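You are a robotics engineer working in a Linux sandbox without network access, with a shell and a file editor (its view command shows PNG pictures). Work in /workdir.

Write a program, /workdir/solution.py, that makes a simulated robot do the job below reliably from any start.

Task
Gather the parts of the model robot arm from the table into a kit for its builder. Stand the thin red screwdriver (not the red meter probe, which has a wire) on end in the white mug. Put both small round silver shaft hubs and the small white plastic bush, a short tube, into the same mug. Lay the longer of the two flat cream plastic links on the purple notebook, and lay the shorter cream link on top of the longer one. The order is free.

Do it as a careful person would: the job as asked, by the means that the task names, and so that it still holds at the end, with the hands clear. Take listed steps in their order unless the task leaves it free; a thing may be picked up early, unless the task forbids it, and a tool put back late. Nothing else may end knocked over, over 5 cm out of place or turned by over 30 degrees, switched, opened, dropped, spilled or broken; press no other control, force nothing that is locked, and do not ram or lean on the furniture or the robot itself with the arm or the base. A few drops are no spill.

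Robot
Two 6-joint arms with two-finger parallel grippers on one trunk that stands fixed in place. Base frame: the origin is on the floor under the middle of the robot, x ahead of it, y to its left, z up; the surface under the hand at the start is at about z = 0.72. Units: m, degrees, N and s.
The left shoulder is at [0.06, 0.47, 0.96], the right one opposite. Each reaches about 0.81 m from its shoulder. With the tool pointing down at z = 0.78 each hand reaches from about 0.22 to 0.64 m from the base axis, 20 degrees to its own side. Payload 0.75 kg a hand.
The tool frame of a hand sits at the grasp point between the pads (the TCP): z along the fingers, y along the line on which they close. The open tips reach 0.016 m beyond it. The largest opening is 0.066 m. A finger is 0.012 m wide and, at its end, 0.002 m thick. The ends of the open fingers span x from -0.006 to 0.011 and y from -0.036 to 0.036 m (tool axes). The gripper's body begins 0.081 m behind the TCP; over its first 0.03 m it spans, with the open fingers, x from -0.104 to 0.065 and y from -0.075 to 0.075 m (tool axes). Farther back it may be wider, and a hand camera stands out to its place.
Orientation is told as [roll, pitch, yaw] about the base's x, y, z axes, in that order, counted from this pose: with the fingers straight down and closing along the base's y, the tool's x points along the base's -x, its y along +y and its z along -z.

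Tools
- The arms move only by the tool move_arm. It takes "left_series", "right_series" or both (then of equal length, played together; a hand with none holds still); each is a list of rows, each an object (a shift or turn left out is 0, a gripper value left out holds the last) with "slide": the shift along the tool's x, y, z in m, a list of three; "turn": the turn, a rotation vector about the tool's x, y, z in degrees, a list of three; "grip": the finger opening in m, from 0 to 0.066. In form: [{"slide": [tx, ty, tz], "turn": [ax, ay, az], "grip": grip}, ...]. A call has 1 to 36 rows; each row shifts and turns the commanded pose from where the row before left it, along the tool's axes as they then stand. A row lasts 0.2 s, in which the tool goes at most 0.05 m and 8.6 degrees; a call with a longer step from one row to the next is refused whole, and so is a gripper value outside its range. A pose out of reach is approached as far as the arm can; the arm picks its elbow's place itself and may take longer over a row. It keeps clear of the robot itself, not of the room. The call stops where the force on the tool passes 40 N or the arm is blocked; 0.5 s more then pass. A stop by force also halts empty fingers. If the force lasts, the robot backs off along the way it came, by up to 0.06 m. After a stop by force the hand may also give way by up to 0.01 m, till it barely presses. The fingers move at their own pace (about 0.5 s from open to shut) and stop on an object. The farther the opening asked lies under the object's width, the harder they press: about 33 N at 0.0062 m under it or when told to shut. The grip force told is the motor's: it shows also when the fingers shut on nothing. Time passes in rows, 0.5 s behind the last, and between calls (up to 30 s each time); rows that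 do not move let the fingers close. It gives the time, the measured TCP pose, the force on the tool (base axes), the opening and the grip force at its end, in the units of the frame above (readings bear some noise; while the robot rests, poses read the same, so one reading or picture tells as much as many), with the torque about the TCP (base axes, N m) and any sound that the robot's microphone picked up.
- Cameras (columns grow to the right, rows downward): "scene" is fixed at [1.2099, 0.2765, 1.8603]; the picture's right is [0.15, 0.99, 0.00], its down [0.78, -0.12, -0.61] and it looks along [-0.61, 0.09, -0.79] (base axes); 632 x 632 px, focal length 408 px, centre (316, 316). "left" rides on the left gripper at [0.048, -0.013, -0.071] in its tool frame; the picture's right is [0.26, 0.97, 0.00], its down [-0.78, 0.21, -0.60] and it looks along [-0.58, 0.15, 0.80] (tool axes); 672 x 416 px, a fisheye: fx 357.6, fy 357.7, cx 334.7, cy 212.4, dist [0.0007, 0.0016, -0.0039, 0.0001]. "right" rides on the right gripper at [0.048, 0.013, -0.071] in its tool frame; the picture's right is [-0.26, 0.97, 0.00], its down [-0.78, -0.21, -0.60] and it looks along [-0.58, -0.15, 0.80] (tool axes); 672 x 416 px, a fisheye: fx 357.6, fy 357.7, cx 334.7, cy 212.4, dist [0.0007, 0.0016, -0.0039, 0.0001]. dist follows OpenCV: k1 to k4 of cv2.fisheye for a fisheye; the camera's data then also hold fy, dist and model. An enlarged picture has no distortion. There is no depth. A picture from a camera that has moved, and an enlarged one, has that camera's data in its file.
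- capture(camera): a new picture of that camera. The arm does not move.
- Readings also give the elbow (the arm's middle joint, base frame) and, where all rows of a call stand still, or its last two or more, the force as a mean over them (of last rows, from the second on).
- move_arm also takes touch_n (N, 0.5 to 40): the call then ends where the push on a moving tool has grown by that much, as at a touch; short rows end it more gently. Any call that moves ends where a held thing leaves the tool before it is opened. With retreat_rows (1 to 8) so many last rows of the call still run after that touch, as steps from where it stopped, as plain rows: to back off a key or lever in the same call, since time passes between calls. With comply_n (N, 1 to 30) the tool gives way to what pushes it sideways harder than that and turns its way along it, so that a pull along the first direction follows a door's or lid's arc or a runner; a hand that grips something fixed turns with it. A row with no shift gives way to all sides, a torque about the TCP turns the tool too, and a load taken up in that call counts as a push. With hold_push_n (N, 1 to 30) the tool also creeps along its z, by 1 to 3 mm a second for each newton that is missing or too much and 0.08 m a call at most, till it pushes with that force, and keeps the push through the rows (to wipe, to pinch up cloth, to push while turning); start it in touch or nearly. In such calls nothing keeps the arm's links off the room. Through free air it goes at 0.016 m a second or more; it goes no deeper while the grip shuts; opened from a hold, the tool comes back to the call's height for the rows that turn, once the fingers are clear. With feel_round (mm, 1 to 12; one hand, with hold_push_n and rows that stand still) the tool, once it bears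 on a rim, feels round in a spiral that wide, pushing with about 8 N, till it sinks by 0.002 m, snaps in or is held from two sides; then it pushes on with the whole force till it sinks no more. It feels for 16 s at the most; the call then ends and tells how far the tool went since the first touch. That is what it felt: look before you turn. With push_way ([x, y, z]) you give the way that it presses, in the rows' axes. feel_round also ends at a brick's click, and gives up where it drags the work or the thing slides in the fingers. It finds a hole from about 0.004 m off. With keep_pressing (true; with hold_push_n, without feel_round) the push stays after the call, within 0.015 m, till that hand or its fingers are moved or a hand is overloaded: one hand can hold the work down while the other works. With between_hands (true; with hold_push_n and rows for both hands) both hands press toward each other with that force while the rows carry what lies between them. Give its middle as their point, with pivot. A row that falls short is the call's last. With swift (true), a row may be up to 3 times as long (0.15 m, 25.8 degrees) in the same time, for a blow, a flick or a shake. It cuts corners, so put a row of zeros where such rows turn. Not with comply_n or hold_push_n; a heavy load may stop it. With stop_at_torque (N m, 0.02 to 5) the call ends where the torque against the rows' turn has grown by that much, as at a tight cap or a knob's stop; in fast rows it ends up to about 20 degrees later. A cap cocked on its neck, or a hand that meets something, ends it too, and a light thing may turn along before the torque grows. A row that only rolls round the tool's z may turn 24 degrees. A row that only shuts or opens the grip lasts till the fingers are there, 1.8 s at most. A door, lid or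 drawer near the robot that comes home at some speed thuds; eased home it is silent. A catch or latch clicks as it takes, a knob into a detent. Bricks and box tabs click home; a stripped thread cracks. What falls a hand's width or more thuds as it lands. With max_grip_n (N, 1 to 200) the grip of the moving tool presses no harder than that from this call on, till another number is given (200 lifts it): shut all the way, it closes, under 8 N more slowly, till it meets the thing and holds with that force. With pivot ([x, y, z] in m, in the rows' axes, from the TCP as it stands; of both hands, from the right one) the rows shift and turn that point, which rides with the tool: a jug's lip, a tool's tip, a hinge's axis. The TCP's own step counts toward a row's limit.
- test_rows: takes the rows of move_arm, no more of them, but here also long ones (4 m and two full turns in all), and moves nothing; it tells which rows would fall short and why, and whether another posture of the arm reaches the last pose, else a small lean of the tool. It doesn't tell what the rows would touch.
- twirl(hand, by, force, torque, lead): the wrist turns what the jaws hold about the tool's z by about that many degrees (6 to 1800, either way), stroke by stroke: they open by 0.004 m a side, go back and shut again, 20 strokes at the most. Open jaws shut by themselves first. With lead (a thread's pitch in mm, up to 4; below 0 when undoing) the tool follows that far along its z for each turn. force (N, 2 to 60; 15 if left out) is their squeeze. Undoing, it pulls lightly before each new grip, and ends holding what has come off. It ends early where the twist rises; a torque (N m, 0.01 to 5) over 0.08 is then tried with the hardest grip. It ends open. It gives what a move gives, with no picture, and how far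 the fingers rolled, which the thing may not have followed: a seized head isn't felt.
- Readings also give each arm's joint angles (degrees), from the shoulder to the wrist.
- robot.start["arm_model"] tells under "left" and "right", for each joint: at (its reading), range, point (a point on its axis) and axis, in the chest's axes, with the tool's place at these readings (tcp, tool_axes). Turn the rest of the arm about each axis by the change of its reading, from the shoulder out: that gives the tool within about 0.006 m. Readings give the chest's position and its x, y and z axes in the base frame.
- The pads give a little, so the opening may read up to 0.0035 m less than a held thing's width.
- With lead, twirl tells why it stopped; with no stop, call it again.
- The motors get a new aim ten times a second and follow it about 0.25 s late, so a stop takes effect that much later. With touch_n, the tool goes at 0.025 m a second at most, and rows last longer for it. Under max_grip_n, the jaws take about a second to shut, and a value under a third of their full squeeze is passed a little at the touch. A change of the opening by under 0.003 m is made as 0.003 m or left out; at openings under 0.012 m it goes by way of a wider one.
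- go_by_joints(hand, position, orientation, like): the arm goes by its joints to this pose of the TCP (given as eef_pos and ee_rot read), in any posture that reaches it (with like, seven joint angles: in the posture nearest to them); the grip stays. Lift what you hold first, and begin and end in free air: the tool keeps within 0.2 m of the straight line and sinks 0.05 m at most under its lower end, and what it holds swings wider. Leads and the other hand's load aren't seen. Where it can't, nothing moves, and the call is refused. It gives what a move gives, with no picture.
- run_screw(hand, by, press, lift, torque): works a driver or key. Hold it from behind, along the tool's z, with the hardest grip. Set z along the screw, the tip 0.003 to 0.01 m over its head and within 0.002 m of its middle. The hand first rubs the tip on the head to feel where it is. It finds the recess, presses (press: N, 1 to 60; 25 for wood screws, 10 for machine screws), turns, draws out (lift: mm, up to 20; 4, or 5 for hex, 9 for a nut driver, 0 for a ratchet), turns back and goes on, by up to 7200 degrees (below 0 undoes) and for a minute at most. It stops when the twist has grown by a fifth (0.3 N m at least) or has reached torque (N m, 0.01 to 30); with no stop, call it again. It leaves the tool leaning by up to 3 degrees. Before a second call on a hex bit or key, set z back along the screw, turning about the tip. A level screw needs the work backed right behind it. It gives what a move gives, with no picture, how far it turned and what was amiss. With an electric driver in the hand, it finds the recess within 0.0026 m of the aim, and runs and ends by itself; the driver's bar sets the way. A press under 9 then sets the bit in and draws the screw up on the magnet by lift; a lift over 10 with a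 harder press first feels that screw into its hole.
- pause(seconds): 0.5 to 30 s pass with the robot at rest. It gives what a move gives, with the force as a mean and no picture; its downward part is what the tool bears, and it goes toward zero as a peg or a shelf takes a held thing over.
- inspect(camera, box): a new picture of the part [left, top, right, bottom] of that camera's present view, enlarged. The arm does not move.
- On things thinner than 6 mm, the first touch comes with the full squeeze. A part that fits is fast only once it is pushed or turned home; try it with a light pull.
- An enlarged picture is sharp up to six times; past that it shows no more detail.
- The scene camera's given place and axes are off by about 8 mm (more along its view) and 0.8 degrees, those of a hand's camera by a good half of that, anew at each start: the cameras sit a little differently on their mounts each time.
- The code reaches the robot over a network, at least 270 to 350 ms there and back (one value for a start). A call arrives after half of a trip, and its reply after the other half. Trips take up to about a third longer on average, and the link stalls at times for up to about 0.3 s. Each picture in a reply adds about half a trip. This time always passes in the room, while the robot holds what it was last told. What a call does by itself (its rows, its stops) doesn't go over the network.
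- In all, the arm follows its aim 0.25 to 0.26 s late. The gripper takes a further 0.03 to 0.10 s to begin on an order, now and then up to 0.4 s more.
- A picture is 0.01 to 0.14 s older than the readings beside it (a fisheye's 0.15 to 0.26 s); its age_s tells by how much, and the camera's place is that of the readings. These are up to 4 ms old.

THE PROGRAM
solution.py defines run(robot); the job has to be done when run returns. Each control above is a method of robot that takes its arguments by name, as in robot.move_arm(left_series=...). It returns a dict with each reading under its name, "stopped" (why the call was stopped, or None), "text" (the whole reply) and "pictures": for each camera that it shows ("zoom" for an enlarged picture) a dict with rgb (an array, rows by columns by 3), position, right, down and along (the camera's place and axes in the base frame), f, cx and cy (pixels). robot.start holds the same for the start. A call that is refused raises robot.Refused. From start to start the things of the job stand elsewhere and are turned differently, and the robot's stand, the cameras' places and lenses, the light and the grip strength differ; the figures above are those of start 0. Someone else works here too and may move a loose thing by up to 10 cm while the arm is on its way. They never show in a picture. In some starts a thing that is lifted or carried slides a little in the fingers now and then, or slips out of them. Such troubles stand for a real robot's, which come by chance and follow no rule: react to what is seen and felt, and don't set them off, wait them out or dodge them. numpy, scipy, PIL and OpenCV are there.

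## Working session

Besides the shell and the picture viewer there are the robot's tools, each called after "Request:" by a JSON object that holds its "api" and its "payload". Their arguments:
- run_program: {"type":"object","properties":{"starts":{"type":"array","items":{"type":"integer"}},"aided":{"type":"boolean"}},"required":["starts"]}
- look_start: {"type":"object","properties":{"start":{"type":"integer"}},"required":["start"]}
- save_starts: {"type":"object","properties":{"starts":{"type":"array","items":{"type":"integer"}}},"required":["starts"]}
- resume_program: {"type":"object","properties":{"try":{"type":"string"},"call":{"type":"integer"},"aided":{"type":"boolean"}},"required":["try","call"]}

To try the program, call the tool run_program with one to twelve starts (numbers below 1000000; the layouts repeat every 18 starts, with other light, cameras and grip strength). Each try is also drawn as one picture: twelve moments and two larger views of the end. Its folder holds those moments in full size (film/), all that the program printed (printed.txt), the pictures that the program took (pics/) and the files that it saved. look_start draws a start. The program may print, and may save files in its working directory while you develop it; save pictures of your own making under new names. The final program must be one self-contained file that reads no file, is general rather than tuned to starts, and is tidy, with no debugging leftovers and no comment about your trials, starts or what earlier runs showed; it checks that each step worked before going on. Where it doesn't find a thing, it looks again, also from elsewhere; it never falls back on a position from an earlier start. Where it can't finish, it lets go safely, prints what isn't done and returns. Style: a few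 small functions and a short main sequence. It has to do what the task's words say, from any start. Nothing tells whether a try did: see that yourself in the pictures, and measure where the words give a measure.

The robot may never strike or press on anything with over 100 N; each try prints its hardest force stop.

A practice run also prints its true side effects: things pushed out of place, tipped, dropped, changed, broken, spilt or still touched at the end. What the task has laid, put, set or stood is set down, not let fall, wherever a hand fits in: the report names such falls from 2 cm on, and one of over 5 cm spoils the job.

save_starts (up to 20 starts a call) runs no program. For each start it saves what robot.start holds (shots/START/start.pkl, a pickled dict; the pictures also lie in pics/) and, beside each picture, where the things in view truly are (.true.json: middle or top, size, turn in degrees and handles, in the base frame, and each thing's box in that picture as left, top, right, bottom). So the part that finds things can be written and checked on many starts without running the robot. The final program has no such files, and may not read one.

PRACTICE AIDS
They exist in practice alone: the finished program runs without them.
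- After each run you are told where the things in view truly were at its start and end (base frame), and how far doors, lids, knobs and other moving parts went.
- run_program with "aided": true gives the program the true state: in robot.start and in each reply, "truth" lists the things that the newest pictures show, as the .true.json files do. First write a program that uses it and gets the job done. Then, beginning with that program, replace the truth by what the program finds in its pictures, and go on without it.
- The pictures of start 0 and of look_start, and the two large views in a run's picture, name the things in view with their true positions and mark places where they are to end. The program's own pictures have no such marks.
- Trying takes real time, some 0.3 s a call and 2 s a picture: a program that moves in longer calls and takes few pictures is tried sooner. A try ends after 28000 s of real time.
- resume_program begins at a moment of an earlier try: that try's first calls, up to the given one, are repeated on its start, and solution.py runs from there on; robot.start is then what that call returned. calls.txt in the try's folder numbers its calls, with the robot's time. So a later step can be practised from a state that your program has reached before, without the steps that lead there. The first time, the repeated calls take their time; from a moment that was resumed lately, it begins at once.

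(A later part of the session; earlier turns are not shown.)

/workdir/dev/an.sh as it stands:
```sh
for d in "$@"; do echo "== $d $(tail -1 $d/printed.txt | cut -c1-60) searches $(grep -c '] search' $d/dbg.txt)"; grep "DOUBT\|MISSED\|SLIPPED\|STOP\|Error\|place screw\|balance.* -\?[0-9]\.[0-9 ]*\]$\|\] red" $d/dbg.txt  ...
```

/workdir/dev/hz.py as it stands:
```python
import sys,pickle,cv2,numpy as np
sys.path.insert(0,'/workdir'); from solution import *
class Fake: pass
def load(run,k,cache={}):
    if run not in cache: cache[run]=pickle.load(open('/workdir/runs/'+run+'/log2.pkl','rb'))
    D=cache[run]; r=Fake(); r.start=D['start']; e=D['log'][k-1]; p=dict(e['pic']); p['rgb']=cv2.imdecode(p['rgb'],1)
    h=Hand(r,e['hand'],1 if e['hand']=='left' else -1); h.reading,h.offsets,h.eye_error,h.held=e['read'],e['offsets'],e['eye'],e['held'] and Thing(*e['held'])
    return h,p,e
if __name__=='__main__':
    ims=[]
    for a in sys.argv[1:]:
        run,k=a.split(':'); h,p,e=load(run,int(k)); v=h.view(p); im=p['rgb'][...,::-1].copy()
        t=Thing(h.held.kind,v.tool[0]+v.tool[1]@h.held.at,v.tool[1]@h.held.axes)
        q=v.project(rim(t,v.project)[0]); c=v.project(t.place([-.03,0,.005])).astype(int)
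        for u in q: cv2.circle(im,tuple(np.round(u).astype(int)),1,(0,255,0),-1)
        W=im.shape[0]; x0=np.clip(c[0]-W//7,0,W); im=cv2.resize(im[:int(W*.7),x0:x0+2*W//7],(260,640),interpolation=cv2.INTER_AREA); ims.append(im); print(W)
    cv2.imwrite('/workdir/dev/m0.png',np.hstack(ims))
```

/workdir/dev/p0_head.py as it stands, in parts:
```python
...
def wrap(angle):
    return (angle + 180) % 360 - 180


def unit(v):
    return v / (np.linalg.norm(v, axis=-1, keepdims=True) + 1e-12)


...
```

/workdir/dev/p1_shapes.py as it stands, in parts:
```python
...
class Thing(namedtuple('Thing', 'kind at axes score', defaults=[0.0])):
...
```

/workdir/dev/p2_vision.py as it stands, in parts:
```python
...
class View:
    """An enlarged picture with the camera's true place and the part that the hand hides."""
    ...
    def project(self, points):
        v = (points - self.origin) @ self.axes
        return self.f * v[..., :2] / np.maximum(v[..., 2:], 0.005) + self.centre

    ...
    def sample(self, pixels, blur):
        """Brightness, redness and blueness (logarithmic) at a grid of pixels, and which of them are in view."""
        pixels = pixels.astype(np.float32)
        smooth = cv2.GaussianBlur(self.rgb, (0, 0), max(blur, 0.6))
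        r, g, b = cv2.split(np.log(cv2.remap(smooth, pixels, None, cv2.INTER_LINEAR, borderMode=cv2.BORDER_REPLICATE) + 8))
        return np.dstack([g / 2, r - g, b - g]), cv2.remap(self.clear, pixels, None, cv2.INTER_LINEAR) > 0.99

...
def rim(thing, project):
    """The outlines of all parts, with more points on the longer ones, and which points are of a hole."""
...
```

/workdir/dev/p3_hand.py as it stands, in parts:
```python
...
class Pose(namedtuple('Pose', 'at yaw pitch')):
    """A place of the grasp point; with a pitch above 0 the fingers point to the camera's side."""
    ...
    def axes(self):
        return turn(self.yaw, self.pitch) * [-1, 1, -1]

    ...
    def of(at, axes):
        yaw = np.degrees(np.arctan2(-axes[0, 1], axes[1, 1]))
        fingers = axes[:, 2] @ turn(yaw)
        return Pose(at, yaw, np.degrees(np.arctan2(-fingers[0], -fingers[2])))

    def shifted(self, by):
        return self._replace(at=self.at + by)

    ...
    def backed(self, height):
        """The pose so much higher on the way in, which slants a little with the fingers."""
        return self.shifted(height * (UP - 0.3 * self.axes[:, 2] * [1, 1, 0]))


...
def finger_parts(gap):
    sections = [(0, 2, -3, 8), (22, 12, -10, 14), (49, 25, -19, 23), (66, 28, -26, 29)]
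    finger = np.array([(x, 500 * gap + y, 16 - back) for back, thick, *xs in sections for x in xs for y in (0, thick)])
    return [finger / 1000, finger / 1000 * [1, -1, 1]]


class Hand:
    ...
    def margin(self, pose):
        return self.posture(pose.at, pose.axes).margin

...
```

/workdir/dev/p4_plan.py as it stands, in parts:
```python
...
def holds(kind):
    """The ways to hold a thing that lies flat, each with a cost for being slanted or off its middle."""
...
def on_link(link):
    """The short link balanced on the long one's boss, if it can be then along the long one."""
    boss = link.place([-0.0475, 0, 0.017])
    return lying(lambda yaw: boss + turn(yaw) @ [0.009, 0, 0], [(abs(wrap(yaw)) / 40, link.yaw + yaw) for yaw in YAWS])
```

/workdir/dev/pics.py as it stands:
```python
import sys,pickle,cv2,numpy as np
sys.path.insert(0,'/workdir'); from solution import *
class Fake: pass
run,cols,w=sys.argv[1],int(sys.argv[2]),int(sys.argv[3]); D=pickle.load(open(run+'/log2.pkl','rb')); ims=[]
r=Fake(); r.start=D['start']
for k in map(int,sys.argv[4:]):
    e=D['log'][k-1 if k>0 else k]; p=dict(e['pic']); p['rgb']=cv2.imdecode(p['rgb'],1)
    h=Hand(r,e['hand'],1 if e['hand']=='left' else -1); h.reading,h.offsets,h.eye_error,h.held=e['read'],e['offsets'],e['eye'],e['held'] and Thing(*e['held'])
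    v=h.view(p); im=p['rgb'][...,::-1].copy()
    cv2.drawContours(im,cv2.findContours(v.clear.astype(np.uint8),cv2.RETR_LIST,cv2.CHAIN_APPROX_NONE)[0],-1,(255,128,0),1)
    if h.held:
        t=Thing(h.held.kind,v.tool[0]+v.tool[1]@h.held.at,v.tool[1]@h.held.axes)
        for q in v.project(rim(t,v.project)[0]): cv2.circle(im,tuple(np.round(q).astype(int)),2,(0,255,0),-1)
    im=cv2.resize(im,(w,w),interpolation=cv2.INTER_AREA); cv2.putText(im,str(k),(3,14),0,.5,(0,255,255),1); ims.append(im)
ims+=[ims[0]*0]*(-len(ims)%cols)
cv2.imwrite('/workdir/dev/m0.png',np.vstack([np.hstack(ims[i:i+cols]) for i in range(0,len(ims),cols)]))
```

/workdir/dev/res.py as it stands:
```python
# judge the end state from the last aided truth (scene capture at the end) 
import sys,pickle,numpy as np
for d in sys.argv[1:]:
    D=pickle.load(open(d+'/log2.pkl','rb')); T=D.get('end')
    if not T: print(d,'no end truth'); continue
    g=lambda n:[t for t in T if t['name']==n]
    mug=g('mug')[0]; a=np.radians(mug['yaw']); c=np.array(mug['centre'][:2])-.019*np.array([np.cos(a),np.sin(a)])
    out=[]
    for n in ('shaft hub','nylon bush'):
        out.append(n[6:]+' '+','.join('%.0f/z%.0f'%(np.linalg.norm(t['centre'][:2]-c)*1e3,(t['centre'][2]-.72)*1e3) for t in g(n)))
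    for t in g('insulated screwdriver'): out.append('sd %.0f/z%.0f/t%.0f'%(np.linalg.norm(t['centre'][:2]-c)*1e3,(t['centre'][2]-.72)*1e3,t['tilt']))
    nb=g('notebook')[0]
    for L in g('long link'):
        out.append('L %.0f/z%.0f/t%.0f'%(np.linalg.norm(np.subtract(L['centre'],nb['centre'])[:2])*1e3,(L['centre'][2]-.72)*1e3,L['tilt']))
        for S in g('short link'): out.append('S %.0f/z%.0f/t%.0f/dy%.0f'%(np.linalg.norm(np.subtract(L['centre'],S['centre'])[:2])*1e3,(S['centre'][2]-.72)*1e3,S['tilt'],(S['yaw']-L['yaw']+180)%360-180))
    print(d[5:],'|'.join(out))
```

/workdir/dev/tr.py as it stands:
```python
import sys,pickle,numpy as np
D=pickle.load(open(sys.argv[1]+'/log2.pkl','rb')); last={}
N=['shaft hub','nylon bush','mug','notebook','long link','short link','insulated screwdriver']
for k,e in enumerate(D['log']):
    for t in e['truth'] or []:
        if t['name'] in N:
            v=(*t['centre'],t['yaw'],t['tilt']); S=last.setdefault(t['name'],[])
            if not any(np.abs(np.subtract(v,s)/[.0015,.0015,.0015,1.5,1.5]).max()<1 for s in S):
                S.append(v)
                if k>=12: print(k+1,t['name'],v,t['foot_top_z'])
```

```bash
cd /workdir; python dev/res.py runs/013*; sh dev/an.sh runs/013*
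```

```text
013_start36 hub 26/z17,0/z13|bush 16/z23|sd 25/z78/t81|L 4/z23/t1|S 39/z40/t1/dy0
013_start37 hub 25/z15,2/z13|bush 21/z18|sd 26/z78/t78|L 5/z24/t1|S 33/z41/t1/dy-1
013_start39 hub 26/z17,2/z13|bush 24/z20|sd 26/z85/t81|L 6/z23/t2|S 37/z40/t2/dy15
013_start42 hub 24/z13,12/z18|bush 18/z17|sd 21/z75/t73|L 3/z21/t0|S 37/z38/t0/dy-2
013_start48 hub 2/z13,4/z25|bush 4/z41|sd 26/z79/t83|L 4/z24/t1|S 36/z40/t1/dy0
013_start49 hub 2/z13,5/z25|bush 22/z17|sd 26/z79/t85|L 8/z21/t0|S 34/z38/t0/dy0
013_start50 hub 26/z15,1/z13|bush 22/z20|sd 26/z79/t84|L 17/z23/t1|S 157/z7/t174/dy71
013_start51 hub 4/z13,25/z15|bush 2/z29|sd 27/z78/t81|L 6/z24/t1|S 39/z40/t1/dy0
013_start52 hub 22/z17,1/z13|bush 22/z17|sd 23/z80/t91|L 4/z24/t1|S 56/z42/t1/dy150
013_start53 hub 25/z15,19/z13|bush 20/z17|sd 9/z67/t58|L 3/z24/t2|S 35/z40/t2/dy1
== runs/013_start36 The kit is complete. searches 0
[38] balance [-1.6  1.5 -0.8]
[47] red 227
== runs/013_start37 The kit is complete. searches 0
[41] balance [-4.5 -0.5 -1.9]
[50] red 229
== runs/013_start39 The kit is complete. searches 0
[41] balance [-2.2  1.1 -1.6]
[50] red 222
== runs/013_start42 The kit is complete. searches 0
[42] balance [ 1.   2.3 -2.2]
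[49] place screwdriver yaw 165 pitch -40 miss [ 8.2 -1.9 43.2] 0.0118
[53] red 260
== runs/013_start48 The kit is complete. searches 0
[30] DOUBT long link
[43] balance [ 2.1 -0.7  0.7]
[52] red 208
== runs/013_start49 The kit is complete. searches 0
[47] balance [ 2.4 -3.7 -0.3]
[56] red 200
== runs/013_start50 Not done: links searches 104
[32] DOUBT notebook
[35] DOUBT notebook
[113] balance [  9.8 -36.3  -5.5]
[118] DOUBT long link
[118] STOP left stopped in row 36 (left hand): the held thing left the tool; the comma [   5.    -4.1  -36.5 -314.9   34.6  574.4] [50.9, 46.6, 0.0, 6
[118] SLIPPED short link [0.481 0.044 0.848]
[132] MISSED 0.0027273549180546475 0.0
[182] place screwdriver yaw 165 pitch -54 miss [14.  -1.7 63.7] 0.0115
[186] red 176
== runs/013_start51 The kit is complete. searches 2
[38] balance [-1.7 -1.9  0.8]
[47] red 230
== runs/013_start52 The kit is complete. searches 0
[38] balance [-0.1 -2.1  1.6]
[47] red 239
== runs/013_start53 The kit is complete. searches 0
[30] STOP right stopped in row 6 (right hand): the held thing left the tool; the comma [-139.4  195.5   38.6  -72.8  -27.4 1094.2] [62.1, 43.7, 0.0, 6
[30] SLIPPED long link [0.325 0.098 0.857]
[42] STOP left stopped in row 4 (left hand): the held thing left the tool; the comman [-0.6 -3.2  1.7 -9.4 -3.6 -1.9] [59.8, 47.6, 0.0, 76.3, 6.6, 44.
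[42] SLIPPED short link [ 0.319 -0.007  0.755]
[47] balance [-4.   1.  -0.5]
[53] MISSED 0.0015862730905517042 0.02
[56] MISSED 0.001250684558368409 0.0266
[60] place screwdriver yaw -90 pitch -52 miss [ 3.6  1.8 22.8] 0.0114
[64] red 462
```

```bash
cd /workdir; grep -v "stage" runs/013_start50/dbg.txt | sed -n '22,130p' | cut -c1-170; python dev/tr.py runs/013_start50 | grep "link\|note" | head -30
```

```text
[22] plan bush [ 0.388 -0.016  0.72 ] 138 [0.0, inf] right None
[23] confirm mug e0.99 s1.00 [1.   0.03] [1.4 0.2 2.1]
[24] confirm bush e0.53 s1.00 [0.83 0.2 ] [10.3  2.3  0.9]
[24] plan bush [ 0.402 -0.017  0.72 ] 138 [1.6] right None
[25] confirm bush e1.00 s1.00 [1. 0.] [-1.4 -0.4  0.1]
[25] pick bush yaw -42 pitch 10 miss [-0.1 -0.9 -1.4]
[26] confirm mug e1.00 s0.62 [1. 0.] [-1.8  3.2  1.7]
[26] place bush yaw 330 pitch 0 miss [-0.1  0.9 -0.1] 0.0196
[27] confirm mug e1.00 s0.50 [1. 0.] [-0.6  1.   0.7]
[27] plan long link [0.413 0.23  0.72 ] 71 [inf, 2.0] left None
[28] confirm notebook e0.48 s0.88 [0.86 0.09] [15.9 -6.5  5. ]
[28] plan long link [0.413 0.23  0.72 ] 71 [inf, 4.7] left None
[29] confirm notebook e0.99 s0.84 [0.99 0.04] [-2.8  2.5  5.1]
[30] confirm long link e1.00 s1.00 [1. 0.] [-6.4  4.8  0.1]
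[30] plan long link [0.406 0.235 0.72 ] 71 [5.1] left None
[31] confirm long link e1.00 s1.00 [1. 0.] [ 2.  -0.2 -1.7]
[31] pick long link yaw -109 pitch 40 miss [0.5 1.4 0.8]
[32] held long link e0.98 [ 0.2  1.2 -0. ] [ 1.8 -1.1 -0.1]
[32] confirm notebook e0.19 s0.31 [0.57 0.33] [ 2.3 -0.4  3.7]
[32] DOUBT notebook
[33] confirm notebook e0.24 s0.55 [0.74 0.  ] [-4.   6.6  4.8]
[33] search notebook left [ 0.56 -0.06]
[35] held long link e0.98 [-1.   1.1 -0.7] [-0.4  0.2  1.3]
[35] confirm notebook e0.35 s0.41 [0.89 0.07] [ 2.7 -3.5  1. ]
[35] DOUBT notebook
[36] confirm notebook e0.96 s0.64 [0.94 0.  ] [ 1.  -3.1 -5.8]
[37] held long link e1.00 [-0.1 -0.  -0.1] [ 0.   0.1 -0. ]
[37] confirm notebook e0.53 s0.41 [1.   0.08] [ 7.8 -2.4 -3.5]
[37] place long link yaw 112 pitch 39 miss [-1.   1.3  1.6] 0.0414
[38] confirm notebook e0.77 s0.77 [0.86 0.  ] [15.6 -6.6  3.3]
[39] confirm long link e0.93 s1.00 [1.   0.03] [  9.1 -14.1   0.9]
[39] balance [-64.6 127.4 -32. ]
[39] plan short link [0.47  0.113 0.72 ] 6 [inf, 1.7] left None
[40] confirm long link e0.97 s1.00 [1.   0.03] [-4.6  0.   2.5]
[41] confirm short link e1.00 s1.00 [1. 0.] [-0.2 -2.  -1.3]
[41] plan short link [0.47  0.111 0.72 ] 7 [1.6] left None
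[42] confirm short link e1.00 s1.00 [1.   0.09] [ 1.7  5.6 -3.7]
[42] pick short link yaw -173 pitch 40 miss [-0.2 -0.   0.5]
[43] held short link e0.99 [0.5 1.  0.6] [ 1.5 -0.4 -0.3]
[43] confirm long link e0.12 s0.08 [1. 0.] [0. 0. 0.]
[43] place short link yaw 114 pitch 40 miss [-1.2 -0.4 -0.6] 0.0414
[44] confirm short link e0.74 s1.00 [1.   0.12] [-6.4 -1.3 -2.3]
[44] search short link left [ 0.52 -0.03]
[45] search short link left [ 0.52 -0.03]
[46] search short link left [ 0.52 -0.03]
[47] search short link left [0.48 0.08]
[48] search short link left [ 0.4  -0.04]
[49] search short link left [0.58 0.18]
[50] search short link left [0.4  0.16]
[51] search short link left [0.32 0.08]
[52] search short link left [0.48 0.24]
[53] search short link left [0.32 0.24]
[54] search short link left [0.4  0.32]
[55] search short link left [0.6  0.36]
[56] search short link left [0.48 0.4 ]
[57] search short link left [0.32 0.4 ]
[58] search short link left [0.52 0.54]
[59] search short link left [0.36 0.54]
[60] search short link right [ 0.48 -0.08]
[61] search short link right [0.4  0.04]
[62] search short link right [ 0.58 -0.18]
[63] search short link right [ 0.4  -0.16]
[64] search short link right [ 0.32 -0.08]
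[65] search short link right [ 0.48 -0.24]
[66] search short link right [ 0.32 -0.24]
[67] search short link right [ 0.4  -0.32]
[68] search short link right [ 0.6  -0.36]
[69] search short link right [ 0.48 -0.4 ]
[70] search short link right [ 0.32 -0.4 ]
[71] search short link right [ 0.52 -0.54]
[72] search short link right [ 0.36 -0.54]
[73] search short link left [0.48 0.08]
[74] search short link left [ 0.4  -0.04]
[75] search short link left [0.58 0.18]
[76] search short link left [0.4  0.16]
[77] search short link left [0.32 0.08]
[78] search short link left [0.48 0.24]
[79] search short link left [0.32 0.24]
[80] search short link left [0.4  0.32]
[81] search short link left [0.6  0.36]
[82] search short link left [0.48 0.4 ]
[83] search short link left [0.32 0.4 ]
[84] search short link left [0.52 0.54]
[85] search short link left [0.36 0.54]
[86] search short link right [ 0.48 -0.08]
[87] search short link right [0.4  0.04]
[88] search short link right [ 0.58 -0.18]
[89] search short link right [ 0.4  -0.16]
[90] search short link right [ 0.32 -0.08]
[91] search short link right [ 0.48 -0.24]
[92] search short link right [ 0.32 -0.24]
[93] search short link right [ 0.4  -0.32]
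[94] search short link right [ 0.6  -0.36]
[95] search short link right [ 0.48 -0.4 ]
[96] search short link right [ 0.32 -0.4 ]
[97] search short link right [ 0.52 -0.54]
[98] search short link right [ 0.36 -0.54]
[99] search short link left [0.48 0.08]
[100] search short link left [ 0.4  -0.04]
[101] search short link left [0.58 0.18]
[102] search short link left [0.4  0.16]
[103] search short link left [0.32 0.08]
[104] search short link left [0.48 0.24]
[105] search short link left [0.32 0.24]
[106] search short link left [0.4  0.32]
[107] search short link left [0.6  0.36]
[108] search short link left [0.48 0.4 ]
[109] search short link left [0.32 0.4 ]
[110] search short link left [0.52 0.54]
32 long link (0.568, -0.06, 0.788, -51.0, 2) [0.777, 0.8]
33 long link (0.483, 0.09, 0.927, 24.0, 20) [0.894, 0.959]
34 long link (0.484, 0.088, 0.92, 24.0, 19) [0.888, 0.952]
35 long link (0.537, -0.049, 0.79, -65.0, 1) [0.781, 0.8]
36 long link (0.453, 0.103, 0.919, 25.0, 20) [0.886, 0.952]
37 long link (0.534, -0.05, 0.791, -66.0, 1) [0.781, 0.8]
38 long link (0.537, -0.057, 0.743, -66.0, 1) [0.733, 0.753]
43 short link (0.529, -0.029, 0.806, -67.0, 2) [0.796, 0.817]
44 short link (0.529, -0.039, 0.758, -66.0, 5) [0.745, 0.772]
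118 short link (0.533, -0.022, 0.814, -68.0, 3) [0.803, 0.824]
119 short link (0.488, 0.019, 0.735, 37.0, 170) [0.717, 0.754]
133 long link (0.544, -0.065, 0.743, -67.0, 2) [0.733, 0.753]
133 notebook (0.559, -0.057, 0.729, 174.0, 2) [0.72, 0.737]
133 short link (0.493, 0.007, 0.735, 36.0, 170) [0.717, 0.753]
135 short link (0.395, -0.002, 0.762, -2.0, 174) [0.747, 0.776]
136 short link (0.402, 0.0, 0.727, 3.0, 174) [0.713, 0.741]
```

```bash
cd /workdir; grep -v "stage\|search" runs/013_start50/dbg.txt | sed -n '/^\[113\]/,/^\[175\]/p' | cut -c1-130 | head -90;  grep "eye\|known" runs/013_start50/dbg.txt; python dev/pics.py runs/013_start50 5 330 38 40 43 44 45 113 118 131 132 136
```

```text
[113] balance [  9.8 -36.3  -5.5]
[113] plan short link [ 0.533 -0.036  0.747] -67 [inf, 4.1] left None
[114] confirm long link e0.19 s1.00 [0.95 0.09] [-1.9 -1.1  1. ]
[116] confirm short link e0.92 s1.00 [1.   0.08] [ 3.  -2.8  5.9]
[116] plan short link [ 0.536 -0.04   0.752] -67 [4.7] left None
[117] confirm short link e0.66 s1.00 [1.   0.09] [-9.2 15.1 -2.7]
[117] pick short link yaw 115 pitch 40 miss [1.8 0.9 2.7]
[118] held short link e0.92 [-1.   3.7 -5.4] [-0.6  1.9  0. ]
[118] confirm long link e0.06 s0.17 [0. 0.] [ 0.2  0.1 -0.1]
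[118] DOUBT long link
[118] STOP left stopped in row 36 (left hand): the held thing left the tool; the comma [   5.    -4.1  -36.5 -314.9   34.6  574.4]
[118] SLIPPED short link [0.481 0.044 0.848]
[126] balance [-48.9  56.4 -32. ]
[126] plan short link [0.481 0.044 0.72 ] 0 [inf, 1.7] left None
[127] confirm long link e0.88 s1.00 [1.   0.14] [ 1.5 -1.7  3.3]
[128] confirm short link e0.35 s1.00 [1.   0.23] [ 10.8 -15.1 -13.3]
[128] plan short link [0.476 0.024 0.729] 35 [inf, inf] left None
[128] balance [-11.8 -11.5 -17. ]
[128] plan short link [ 0.516 -0.036  0.735] -68 [inf, 16.8, inf, 22.2] left None
[130] confirm short link e0.63 s1.00 [1.   0.16] [3.4 6.9 8.2]
[130] balance [-35.8  26.9 -21.1]
[130] plan short link [0.478 0.034 0.731] 37 [10.2, inf, 10.1, inf] right (array([ 0.4 , -0.03]), -30)
[131] confirm short link e0.73 s1.00 [1.   0.03] [ 13.8 -12.1   2.9]
[131] plan short link [0.491 0.021 0.735] 38 [19.4, 19.4] right None
[132] confirm short link e0.76 s0.95 [1.   0.05] [-0.2  0.3 -0.3]
[132] pick short link yaw -142 pitch 30 miss [-1.9 -2.7  2.7]
[132] MISSED 0.0027273549180546475 0.0
[132] balance [-23.6  14.2 -17.3]
[132] plan short link [0.49  0.021 0.735] 38 [18.7, inf, 17.7, inf] right (array([ 0.4 , -0.03]), -30)
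[133] confirm short link e0.77 s1.00 [1.   0.06] [  5.4 -11.9  -0.5]
[133] plan short link [0.494 0.009 0.735] 36 [8.6, 8.2] right (array([0.4, 0. ]), 0)
[134] confirm short link e0.74 s0.93 [1.   0.19] [ 1.8  0.9 -1.8]
[134] pick short link yaw -144 pitch 20 miss [-0.   1.4 -1.4]
[135] held short link e0.70 [-4.5 -0.5 -2.9] [ 0.5 -0.4 -0.9]
[135] place short link yaw -179 pitch 20 miss [2.8 2.3 8. ] 0.04
[135] balance [-134.    22.1  -23.8]
[135] plan short link [0.403 0.003 0.728] 0 [3.3, 1.6] left None
[137] confirm short link e0.77 s1.00 [1. 0.] [-12.2   3.4  -4.6]
[137] balance [-12.6 -11.3 -17. ]
[137] plan short link [ 0.524 -0.043  0.735] -70 [inf, 18.1, inf, 22.6] left None
[139] confirm short link e0.55 s1.00 [0.62 0.09] [ 5.3 -6.4  4.2]
[140] balance [-138.9   22.9  -19.9]
[140] plan short link [0.408 0.002 0.732] 2 [3.6, 2.1] left None
[142] confirm short link e0.77 s1.00 [1. 0.] [-17.9   3.5  -8.4]
[142] balance [-10.4  -9.9 -17. ]
[142] plan short link [ 0.524 -0.044  0.735] -70 [inf, 14.3, inf, 19.3] left None
[144] confirm short link e0.54 s1.00 [0.69 0.05] [14.4 -5.6 -3.9]
[145] balance [-138.5   19.8  -20.1]
[145] plan short link [0.408 0.002 0.732] 2 [3.6, 2.0] left None
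[147] confirm short link e0.77 s1.00 [1. 0.] [-17.9   3.6  -8.4]
[147] balance [-10.3  -9.4 -17. ]
[147] plan short link [ 0.524 -0.044  0.735] -70 [inf, 13.9, inf, 18.9] left None
[149] confirm short link e0.57 s1.00 [0.62 0.08] [ 5.3 -6.4  4.2]
[150] balance [-138.6   23.6  -20.3]
[150] plan short link [0.409 0.003 0.732] 2 [3.6, 2.1] left None
[152] confirm short link e0.77 s1.00 [1. 0.] [-18.    2.6  -7.8]
[152] balance [ -9.4 -10.7 -17. ]
[152] plan short link [ 0.524 -0.044  0.735] -70 [inf, 13.5, inf, 18.5] left None
[154] confirm short link e0.55 s1.00 [0.62 0.08] [ 8.7 -5.5 -0.1]
[155] balance [-138.8   23.6  -20.1]
[155] plan short link [0.409 0.003 0.732] 2 [3.6, 2.1] left None
[157] confirm short link e0.62 s1.00 [1. 0.] [-17.5   3.2  -6.6]
[157] balance [-10.1 -10.3 -17. ]
[157] plan short link [ 0.524 -0.044  0.735] -70 [inf, 14.1, inf, 19.1] left None
[159] confirm short link e0.55 s1.00 [0.62 0.12] [ 5.8 -6.   3.5]
[160] balance [-136.2   23.3  -23. ]
[160] plan short link [0.411 0.002 0.729] 2 [3.6, 2.1] left None
[162] confirm short link e0.35 s1.00 [0.99 0.2 ] [-10.    2.5 -23.4]
[162] balance [-11.2  -9.4 -17. ]
[162] plan short link [ 0.524 -0.044  0.735] -70 [inf, 15.1, inf, 19.9] left None
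[164] confirm short link e0.53 s1.00 [0.61 0.11] [ 5.6 -5.8  3.3]
[165] balance [-135.5   22.   -23.1]
[165] plan short link [0.412 0.003 0.729] 2 [3.6, 2.1] left None
[167] confirm short link e0.35 s1.00 [1.  0.2] [ -9.7   2.3 -23.6]
[167] balance [-10.1  -9.8 -17. ]
[167] plan short link [ 0.524 -0.044  0.735] -70 [inf, 13.9, inf, 18.8] left None
[169] confirm short link e0.55 s1.00 [0.64 0.08] [ 9.  -5.7 -0.4]
[170] balance [-138.8   23.6  -20. ]
[170] plan short link [0.409 0.003 0.732] 2 [3.6, 2.1] left None
[172] confirm short link e0.77 s1.00 [1. 0.] [-17.8   3.   -8.2]
[172] balance [ -9.8 -10.2 -17. ]
[172] plan short link [ 0.524 -0.044  0.735] -70 [inf, 13.6, inf, 18.7] left None
[174] confirm short link e0.55 s1.00 [0.61 0.06] [ 4.9 -6.   4.1]
[175] plan screwdriver [0.491 0.417 0.72 ] 49 [inf, inf, inf, 6.0] left (array([0.44, 0.12]), 30)
[6] right eye [ 2.  -1.1 -5.6] offsets [-0.1  0.1  0.1  0.2 -0.4  2.4]
[12] left eye [ 1.6 -2.1 -8.7] offsets [ 0.2  0.2  0.2 -0.4 -1.  -1.4]
[12] known mug [ 0.38  -0.192] 0.79; screwdriver [0.491 0.417] 0.89; long link [0.413 0.23 ] 0.98; notebook [ 0.536 -0.047] 0.66; short link [0.47  0.113] 1.00; hub [ 0.369 -0.084] 0.98; bush [ 0.388 -0.016] 0.97; hub [0.403 0.035] 0.94;
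```

View /workdir/dev/m0.png

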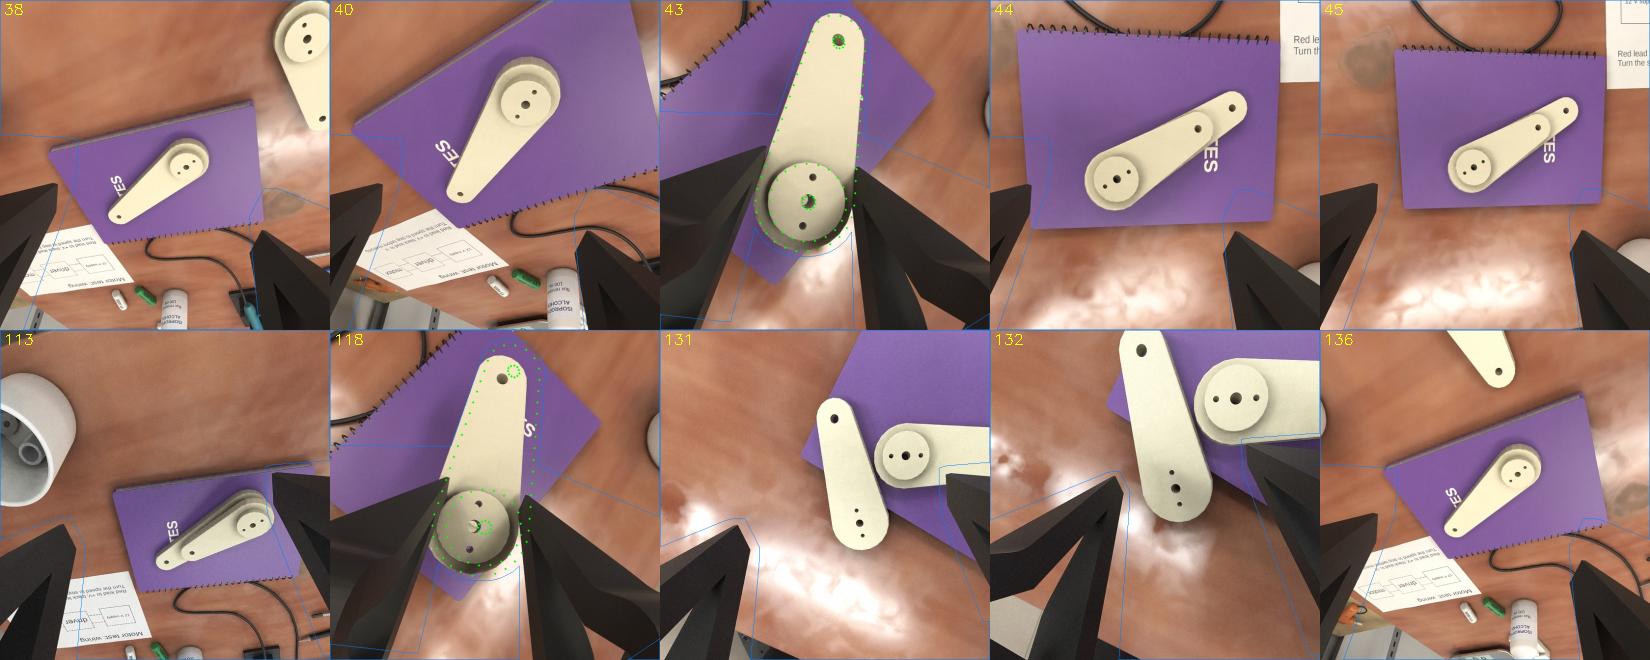

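```bash
cd /workdir; grep -v "search" runs/013_start53/dbg.txt | sed -n '/^\[47\] plan/,$p' | cut -c1-150 | head -70; python dev/tr.py runs/013_start53 | grep "screw"; grep -i -n "force\|stop" runs/013_start53/calls.txt | head; python dev/pics.py runs/013_start53 5 330 49 50 52 53 56 59 60 61 63 64
```

```text
[47] plan screwdriver [0.334 0.306 0.72 ] -6 [inf, inf, inf, 5.3] left (array([0.3, 0. ]), 90)
[48] confirm screwdriver e0.96 s1.00 [1. 0.] [ 1.6  0.5 -4.1]
[48] plan screwdriver [0.335 0.307 0.72 ] -6 [inf, 5.3] left (array([0.3, 0. ]), 90)
[49] confirm screwdriver e0.94 s1.00 [1. 0.] [-0.2  0.9 -1.8]
[49]   stage 0.015 [ 0.8 -0.3 -1.7 -5.3  0.6  2.2]
[49] pick screwdriver yaw -6 pitch 10 miss [-1.8  0.8  0.7]
[50] held screwdriver e1.00 [-0.1  0.7 -0.6] [-0.  -3.  -0.5]
[50]   stage 0.015 [  0.5  -6.5   3.8 -15.9 -11.   -0.7]
[50] place screwdriver yaw 91 pitch 13 miss [-0.5  3.3 -2.4] 0.0101
[50] plan screwdriver [0.299 0.004 0.718] 90 [3.3, inf] right None
[51] confirm mug e0.99 s1.00 [1. 0.] [-0.  -0.3  1.2]
[52] confirm screwdriver e0.93 s1.00 [1. 0.] [ 5.6 -1.7  3.7]
[52] plan screwdriver [0.305 0.002 0.72 ] 91 [3.2] right None
[53] confirm screwdriver e0.98 s0.79 [1. 0.] [3.7 2.6 4. ]
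[53]   stage 0.015 [-1.  -0.1  0.4 -2.5 -1.3  1.1]
[53] pick screwdriver yaw -89 pitch 40 miss [0.  2.1 1.6]
[53] MISSED 0.0015862730905517042 0.02
[53] plan screwdriver [0.308 0.007 0.72 ] 91 [4.2, inf] right None
[54] confirm mug e0.97 s1.00 [1. 0.] [-7.7 -0.2  2. ]
[55] confirm screwdriver e0.97 s1.00 [1. 0.] [-7.1 -4.2  1.9]
[55] plan screwdriver [0.301 0.003 0.72 ] 91 [4.2] right None
[56] confirm screwdriver e0.98 s0.81 [1. 0.] [3.3 1.6 3.4]
[56]   stage 0.015 [-0.   0.8  0.7 -2.6 -6.3 -1.8]
[56] pick screwdriver yaw -89 pitch 40 miss [-1.   1.1  1.3]
[56] MISSED 0.001250684558368409 0.0266
[56] plan screwdriver [0.304 0.007 0.72 ] 91 [4.6, inf] right None
[57] confirm mug e0.95 s1.00 [1. 0.] [-3.1 -0.5  1.7]
[58] confirm screwdriver e0.78 s1.00 [0.93 0.03] [-11.9 -12.1  16. ]
[58] plan screwdriver [0.289 0.004 0.72 ] 95 [3.9] right None
[59] confirm screwdriver e0.98 s0.67 [1. 0.] [2.1 0.7 4.9]
[59]   stage 0.015 [-0.6  0.8  0.6  4.7  1.2  7.8]
[59] pick screwdriver yaw -86 pitch 30 miss [-1.4  0.7  0.8]
[60] held screwdriver e0.96 [-3.6  0.3  2.3] [0.1 1.2 0.6]
[60] confirm mug e0.00 s0.00 [1. 0.] [0. 0. 0.]
[60]   stage 0.11500000000000002 [ 0.2 -0.6 -1.9 -7.2  5.1 -4.2]
[60]   stage 0.09500000000000001 [ 0.6 -0.1  0.8  6.3 -2.7  3.3]
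[60]   stage 0.07500000000000001 [-0.5  0.9  1.4 -1.2 -2.5 -0.3]
[60]   stage 0.05500000000000001 [ 0.9  1.6 -0.9  5.3 -3.  -2.7]
[60]   stage 0.035 [ 0.4  0.4 -0.6  0.8  2.9  2.1]
[60] place screwdriver yaw -90 pitch -52 miss [ 3.6  1.8 22.8] 0.0114
[61] confirm mug e1.00 s0.46 [1. 0.] [ 0.  -0.6 -0.1]
[62] held screwdriver e0.92 [-0.1  0.2  0.2] [0.1 0.3 0.1]
[62] confirm mug e0.00 s0.00 [1. 0.] [0. 0. 0.]
[62]   stage 0.09500000000000001 [-0.5  2.7 -0.7 -2.3 -0.4 -0.9]
[62]   stage 0.07500000000000001 [ 0.9 -0.2  0.7 -2.3  2.8 -1. ]
[62]   stage 0.05500000000000001 [ 0.1  2.  -0.8  5.1 -7.2  2. ]
[62]   stage 0.035 [ 0.7 -0.2  0.8 -5.3  1.3  3.5]
[62]   stage 0.015 [-0.1  0.5  0.5  2.2  2.8 -2.4]
[62] place screwdriver yaw -45 pitch -52 miss [0.4 1.6 0.8] 0.0114
[63] held screwdriver e0.96 [0.1 0.2 0.1] [0.  0.1 0.2]
[63] confirm mug e0.64 s0.29 [1.  0.5] [ 1.5 -0.3  2.8]
[64] red 462
50 insulated screwdriver (0.306, 0.008, 0.768, 0.0, 2) [0.76, 0.777]
51 insulated screwdriver (0.312, 0.004, 0.726, 1.0, 30) [0.717, 0.734]
54 insulated screwdriver (0.307, 0.005, 0.726, 1.0, 30) [0.717, 0.734]
57 insulated screwdriver (0.295, 0.007, 0.726, 4.0, 30) [0.717, 0.734]
60 insulated screwdriver (0.438, -0.297, 0.916, -28.0, 83) [0.843, 0.988]
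61 insulated screwdriver (0.449, -0.287, 0.97, -9.0, 34) [0.942, 0.999]
62 insulated screwdriver (0.432, -0.303, 0.919, 17.0, 83) [0.846, 0.991]
63 insulated screwdriver (0.455, -0.317, 0.799, 18.0, 83) [0.726, 0.872]
64 insulated screwdriver (0.449, -0.311, 0.787, 22.0, 58) [0.723, 0.851]
```

View /workdir/dev/m0.png

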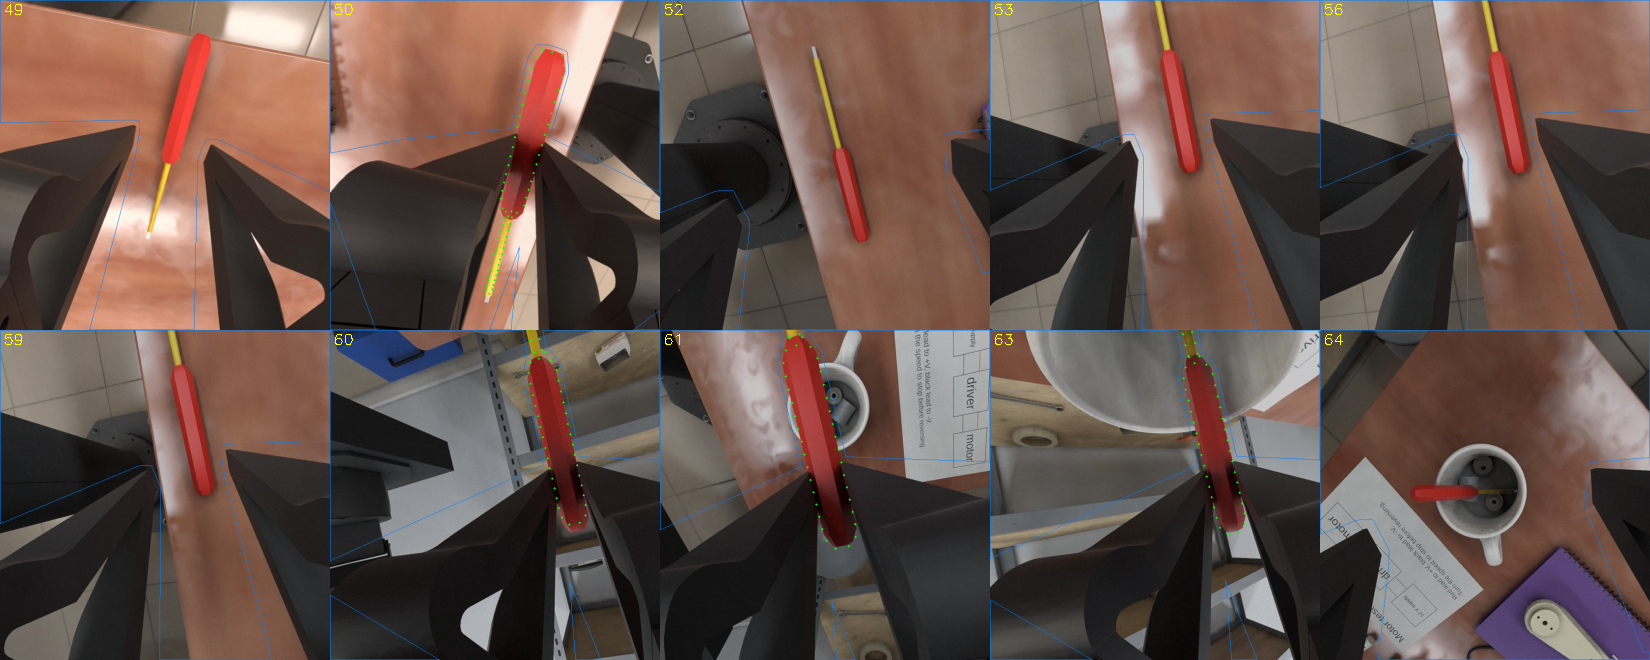

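```bash
cd /workdir; for s in 42 50; do grep -v "search" runs/013_start$s/dbg.txt | tac | sed '/pick screwdriver/q' | tac | cut -c1-120;  python dev/tr.py runs/013_start$s | grep "screw\|mug" | tail -7; done; python dev/pics.py runs/013_start42 3 330 49 50 51; cp dev/m0.png dev/m1.png;  python dev/pics.py runs/013_start50 3 330 182 183 184; python -c "
import cv2,numpy as np; cv2.imwrite('dev/m0.png',np.hstack([cv2.imread('dev/m1.png'),cv2.imread('dev/m0.png')]))"
```

```text
[48] pick screwdriver yaw -180 pitch 40 miss [ 0.4 -0.4  0.2]
[49] held screwdriver e0.97 [-3.7 -0.3  1.5] [ 0.   3.  -0.1]
[49] confirm mug e0.00 s0.00 [1. 0.] [0. 0. 0.]
[49]   stage 0.11500000000000002 [ 0.3 -1.5 -1.9 -0.5  8.1 -6.5]
[49]   stage 0.09500000000000001 [-0.   1.1 -3.4  1.7  7.4 -3.6]
[49]   stage 0.07500000000000001 [ 0.   1.4 -0.6 -2.9  1.7  3.2]
[49]   stage 0.05500000000000001 [-0.4  0.7  0.6  1.8 -6.2  5.9]
[49] place screwdriver yaw 165 pitch -40 miss [ 8.2 -1.9 43.2] 0.0118
[50] confirm mug e0.98 s0.57 [1.   0.02] [2.8 0.6 2.2]
[51] held screwdriver e0.97 [-0.   0.2 -0.4] [0.1 0.1 0.2]
[51] confirm mug e0.00 s0.00 [1. 0.] [0. 0. 0.]
[51]   stage 0.09500000000000001 [ 0.6  2.1 -0.4  3.8 -0.7  2.5]
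[51]   stage 0.07500000000000001 [-0.4 -1.   0.4 -5.5  0.  -4.4]
[51]   stage 0.05500000000000001 [ 1.5 -0.7 -1.1  1.6  1.4  5.9]
[51]   stage 0.035 [-0.3  1.5  0.9  0.9 -2.6 -2.6]
[51]   stage 0.015 [ 0.7  1.2  3.9  2.8  0.  -5.2]
[51] place screwdriver yaw 120 pitch -40 miss [ 0.6  0.1 -2.1] 0.0118
[52] held screwdriver e0.94 [ 1.2 -0.4  3.6] [0.  0.5 0.1]
[52] confirm mug e1.00 s0.33 [0.95 0.06] [-1.4 -1.  -0.4]
[53] red 260
45 insulated screwdriver (0.455, 0.039, 0.763, -90.0, 1) [0.755, 0.771]
46 insulated screwdriver (0.463, 0.04, 0.726, -90.0, 30) [0.717, 0.734]
49 insulated screwdriver (0.449, -0.393, 0.916, -75.0, 84) [0.843, 0.989]
50 insulated screwdriver (0.464, -0.419, 0.98, -109.0, 36) [0.946, 1.013]
51 insulated screwdriver (0.466, -0.399, 0.927, -121.0, 81) [0.854, 1.0]
52 insulated screwdriver (0.456, -0.382, 0.797, -124.0, 76) [0.725, 0.868]
53 insulated screwdriver (0.455, -0.379, 0.795, -120.0, 73) [0.724, 0.866]
[181] pick screwdriver yaw -149 pitch 30 miss [-0.2 -0.2  2.6]
[182] held screwdriver e0.93 [-4.6 -0.2  6. ] [ 0.  -0.1 -0. ]
[182] confirm mug e0.00 s0.00 [1. 0.] [0. 0. 0.]
[182]   stage 0.11500000000000002 [ 0.9  0.  -4.8 -1.9  9.4 -3.2]
[182]   stage 0.09500000000000001 [-0.3 -0.1 -0.9 -4.3  9.4  3.2]
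[182]   stage 0.07500000000000001 [-0.2  0.2  1.3 -0.7 -2.4  1.8]
[182] place screwdriver yaw 165 pitch -54 miss [14.  -1.7 63.7] 0.0115
[183] confirm mug e0.88 s0.54 [1. 0.] [ 0.8 -0.2  3.5]
[184] held screwdriver e0.96 [-2.  -0.1 -0.6] [-0.   0.2 -0. ]
[184] confirm mug e0.00 s0.00 [1. 0.] [0. 0. 0.]
[184]   stage 0.09500000000000001 [-0.3  1.2  0.4  7.7  3.8 -6.1]
[184]   stage 0.07500000000000001 [ 1.5 -0.5  0.8 -5.5 -2.5  2.1]
[184]   stage 0.05500000000000001 [ 0.2 -0.5 -0.4 -5.  -1.6  2.1]
[184]   stage 0.035 [ 0.   1.8 -0.5  5.7 -0.   3.9]
[184]   stage 0.015 [ 0.5  1.1 -1.  -1.7  6.6 -2.6]
[184] place screwdriver yaw 120 pitch -53 miss [1.6 0.2 2.6] 0.0115
[185] held screwdriver e0.96 [ 0.2 -0.  -0.5] [-0.1  0.  -0.2]
[185] confirm mug e0.95 s0.26 [1.  0.1] [ 0.6 -3.2 -1.4]
[186] red 176
23 mug (0.381, -0.208, 0.767, -80.0, 0) [0.72, 0.815]
178 insulated screwdriver (0.438, 0.121, 0.772, -59.0, 3) [0.765, 0.779]
179 insulated screwdriver (0.426, 0.115, 0.726, -59.0, 30) [0.717, 0.734]
182 insulated screwdriver (0.385, -0.191, 0.923, -75.0, 84) [0.85, 0.996]
183 insulated screwdriver (0.38, -0.208, 0.987, -115.0, 31) [0.968, 1.007]
184 insulated screwdriver (0.38, -0.191, 0.927, -120.0, 83) [0.854, 1.0]
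185 insulated screwdriver (0.368, -0.166, 0.799, -120.0, 84) [0.726, 0.872]
```

View /workdir/dev/m0.png

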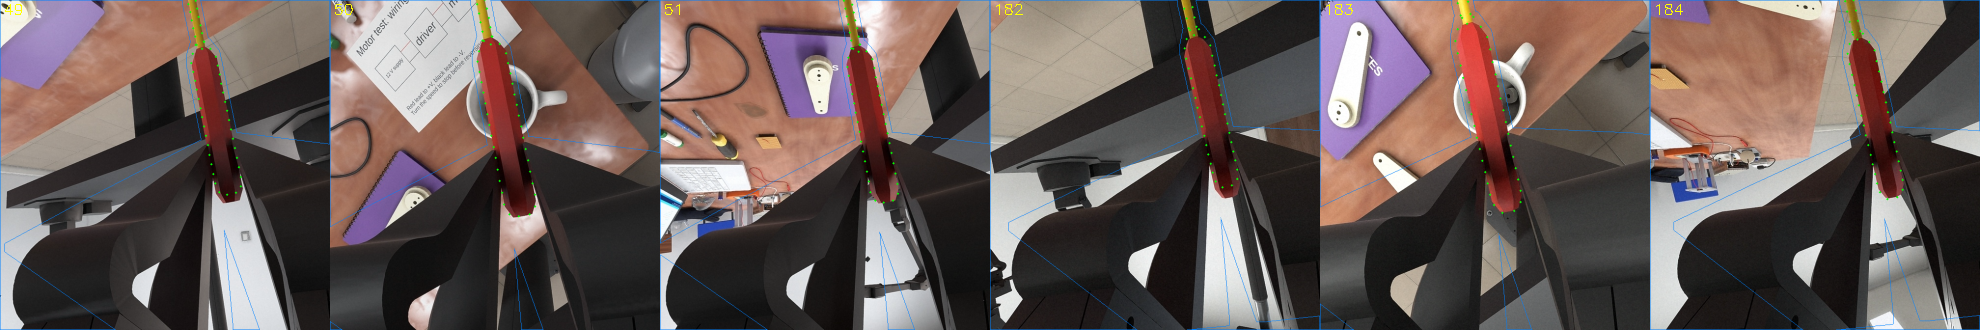

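```bash
cd /workdir; cat dev/jl.py; python - <<'E'
import sys; sys.path.insert(0,'dev')
from hz import *
for run,k in (('013_start42',49),('013_start42',51),('013_start50',182),('013_start50',184)):
    h,p,e=load(run,k); a=Pose(*e['aim']); print(run,k,np.round(a.at,3),round(a.yaw),round(a.pitch),e['read']['right_joint angles'],e['read']['right_wrist_force'])
    print('  margins',[round(h.margin(a.backed(-d)),1) for d in (0,.04,.08,.12)])
print([(j['range']) for j in load.__defaults__[0][run]['start']['arm_model']['right']['joints']] if 'joints' in load.__defaults__[0][run]['start']['arm_model']['right'] else load.__defaults__[0][run]['start']['arm_model']['right'])
E
```

```text
import sys,pickle,numpy as np
D=pickle.load(open(sys.argv[1]+'/log2.pkl','rb'))
for k in map(int,sys.argv[2:]):
    e=D['log'][k-1]; r=e['read']; h=e['hand']
    print(k,h,'aim',np.round(e['aim'][0],3),round(e['aim'][1]),round(e['aim'][2]),'J',r[h+'_joint angles'],'F',r[h+'_wrist_force'],r[h+'_ft_torque'],str(r['stopped'])[:260])
013_start42 49 [ 0.464 -0.402  0.982] 165 -43 [2.7, 35.5, 0.0, 63.2, 19.6, 120.7, -156.6] [11.6, 1.0, 5.4]
  margins [np.float64(-8.2), np.float64(-0.3), np.float64(4.2), np.float64(2.8)]
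013_start42 51 [ 0.462 -0.397  0.978] 120 -40 [-6.4, 23.4, 0.0, 80.0, 35.9, 99.0, -124.6] [3.5, -1.3, 6.8]
  margins [np.float64(14.3), np.float64(16.9), np.float64(19.0), np.float64(20.4)]
013_start50 182 [ 0.389 -0.192  0.98 ] 165 -54 [26.0, 41.5, 0.0, 57.1, 37.5, 121.1, -134.2] [11.5, 4.2, 3.7]
  margins [np.float64(-2.4), np.float64(4.0), np.float64(9.1), np.float64(10.9)]
013_start50 184 [ 0.384 -0.194  0.975] 120 -54 [18.7, 18.1, 0.0, 95.9, 52.2, 84.5, -119.9] [4.8, -0.1, 5.8]
  margins [np.float64(22.0), np.float64(23.6), np.float64(24.7), np.float64(24.7)]
{'at': [55.13, 32.08, 0.0, 54.85, -0.02, 94.0, 55.05], 'range': [[-175.0, 175.0], [-104.0, 70.0], [0.0, 0.0], [2.0, 178.0], [-175.0, 175.0], [-105.0, 126.0], [-175.0, 175.0]], 'point': [[0.06, -0.47, -0.0481], [0.06, -0.47, 0.0], [0.06, -0.47, 0.0], [0.18, -0.2979, 0.2226], [0.2941, -0.134, 0.2333], [0.3512, -0.0521, 0.2386], [0.3503, -0.0535, 0.1339]], 'axis': [[0.0, 0.0, 1.0], [-0.8204, 0.5718, 0.0], [0.0, 0.0, 0.0], [-0.8204, 0.5718, 0.0], [0.571, 0.8192, 0.0535], [-0.8204, 0.5718, -0.0004], [-0.009, -0.0136, -0.9999]], 'slides': [False, False, False, False, False, False, False], 'tcp': [0.3495, -0.0548, 0.0389], 'tool_axes': [[-1.0, -0.0005, 0.0082], [-0.0006, 0.9999, -0.0136], [-0.0082, -0.0136, -0.9999]]}
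```

```bash
cd /workdir; python - <<'E'
import sys; sys.path.insert(0,'dev')
from hz import *
h,p,e=load('013_start50',43)
print(h.name,h.eye,p['rgb'].shape,p['f'])
gap=0.041
for pitch in (-20,0,20,40):
  for hy in (0,180):
    held=[w for c,w in holds('short link') if abs(Pose.of(0,w.axes.T).pitch-pitch)<1 and abs(wrap(Pose.of(0,w.axes.T).yaw-hy))<1][0]
    link=Thing('long link',np.array([.4,0,.735]),np.eye(3))
    pose=on_link(link)(held)[0][1]; out=[]
    for ht in (0.04,):
      for s in (0,-.03,-.045,-.06,.03,.045,.06):
        o=pose.backed(ht).shifted(s*pose.axes[:,1]); at,axes=o.at,o.axes
        origin=at+axes@h.eye; cam=axes@h.optics
        sight=unit((link.at-origin)@cam); mid=357.6*np.arccos(sight[2])*unit(sight[:2])+[334.7,212.4]; mid=np.clip(mid,200,np.array([672,416])-200)
        d=mid-[334.7,212.4]; th=np.linalg.norm(d)/357.6; ax=np.r_[np.sin(th)*unit(d),np.cos(th)]
        Rz=Rotation.align_vectors([ax],[[0,0,1]])[0].as_matrix()
        parts=finger_parts(gap)+[q for q,_ in held.parts()]
        v=View(p,origin,cam@Rz,[at+q@axes.T for q in parts])
        pts,_,hole=rim(link,v.project); seen=v.sample(v.project(pts)[None],1)[1][0]; out.append('%+.0f:%.2f'%(s*1e3,seen.mean()))
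    print(pitch,hy,' '.join(out))
E
```

```text
left [ 0.04816668 -0.01257217 -0.07007782] (672, 672, 3) 460.5
-20 0 +0:0.00 -30:0.07 -45:0.28 -60:0.53 +30:0.37 +45:0.52 +60:0.67
-20 180 +0:0.08 -30:0.17 -45:0.35 -60:0.53 +30:0.33 +45:0.46 +60:0.47
0 0 +0:0.00 -30:0.13 -45:0.36 -60:0.55 +30:0.28 +45:0.46 +60:0.56
0 180 +0:0.04 -30:0.20 -45:0.36 -60:0.52 +30:0.31 +45:0.46 +60:0.50
20 0 +0:0.00 -30:0.17 -45:0.35 -60:0.51 +30:0.23 +45:0.35 +60:0.43
20 180 +0:0.00 -30:0.19 -45:0.26 -60:0.53 +30:0.20 +45:0.37 +60:0.47
40 0 +0:0.17 -30:0.21 -45:0.18 -60:0.24 +30:0.14 +45:0.14 +60:0.17
40 180 +0:0.10 -30:0.32 -45:0.33 -60:0.45 +30:0.30 +45:0.40 +60:0.42
```

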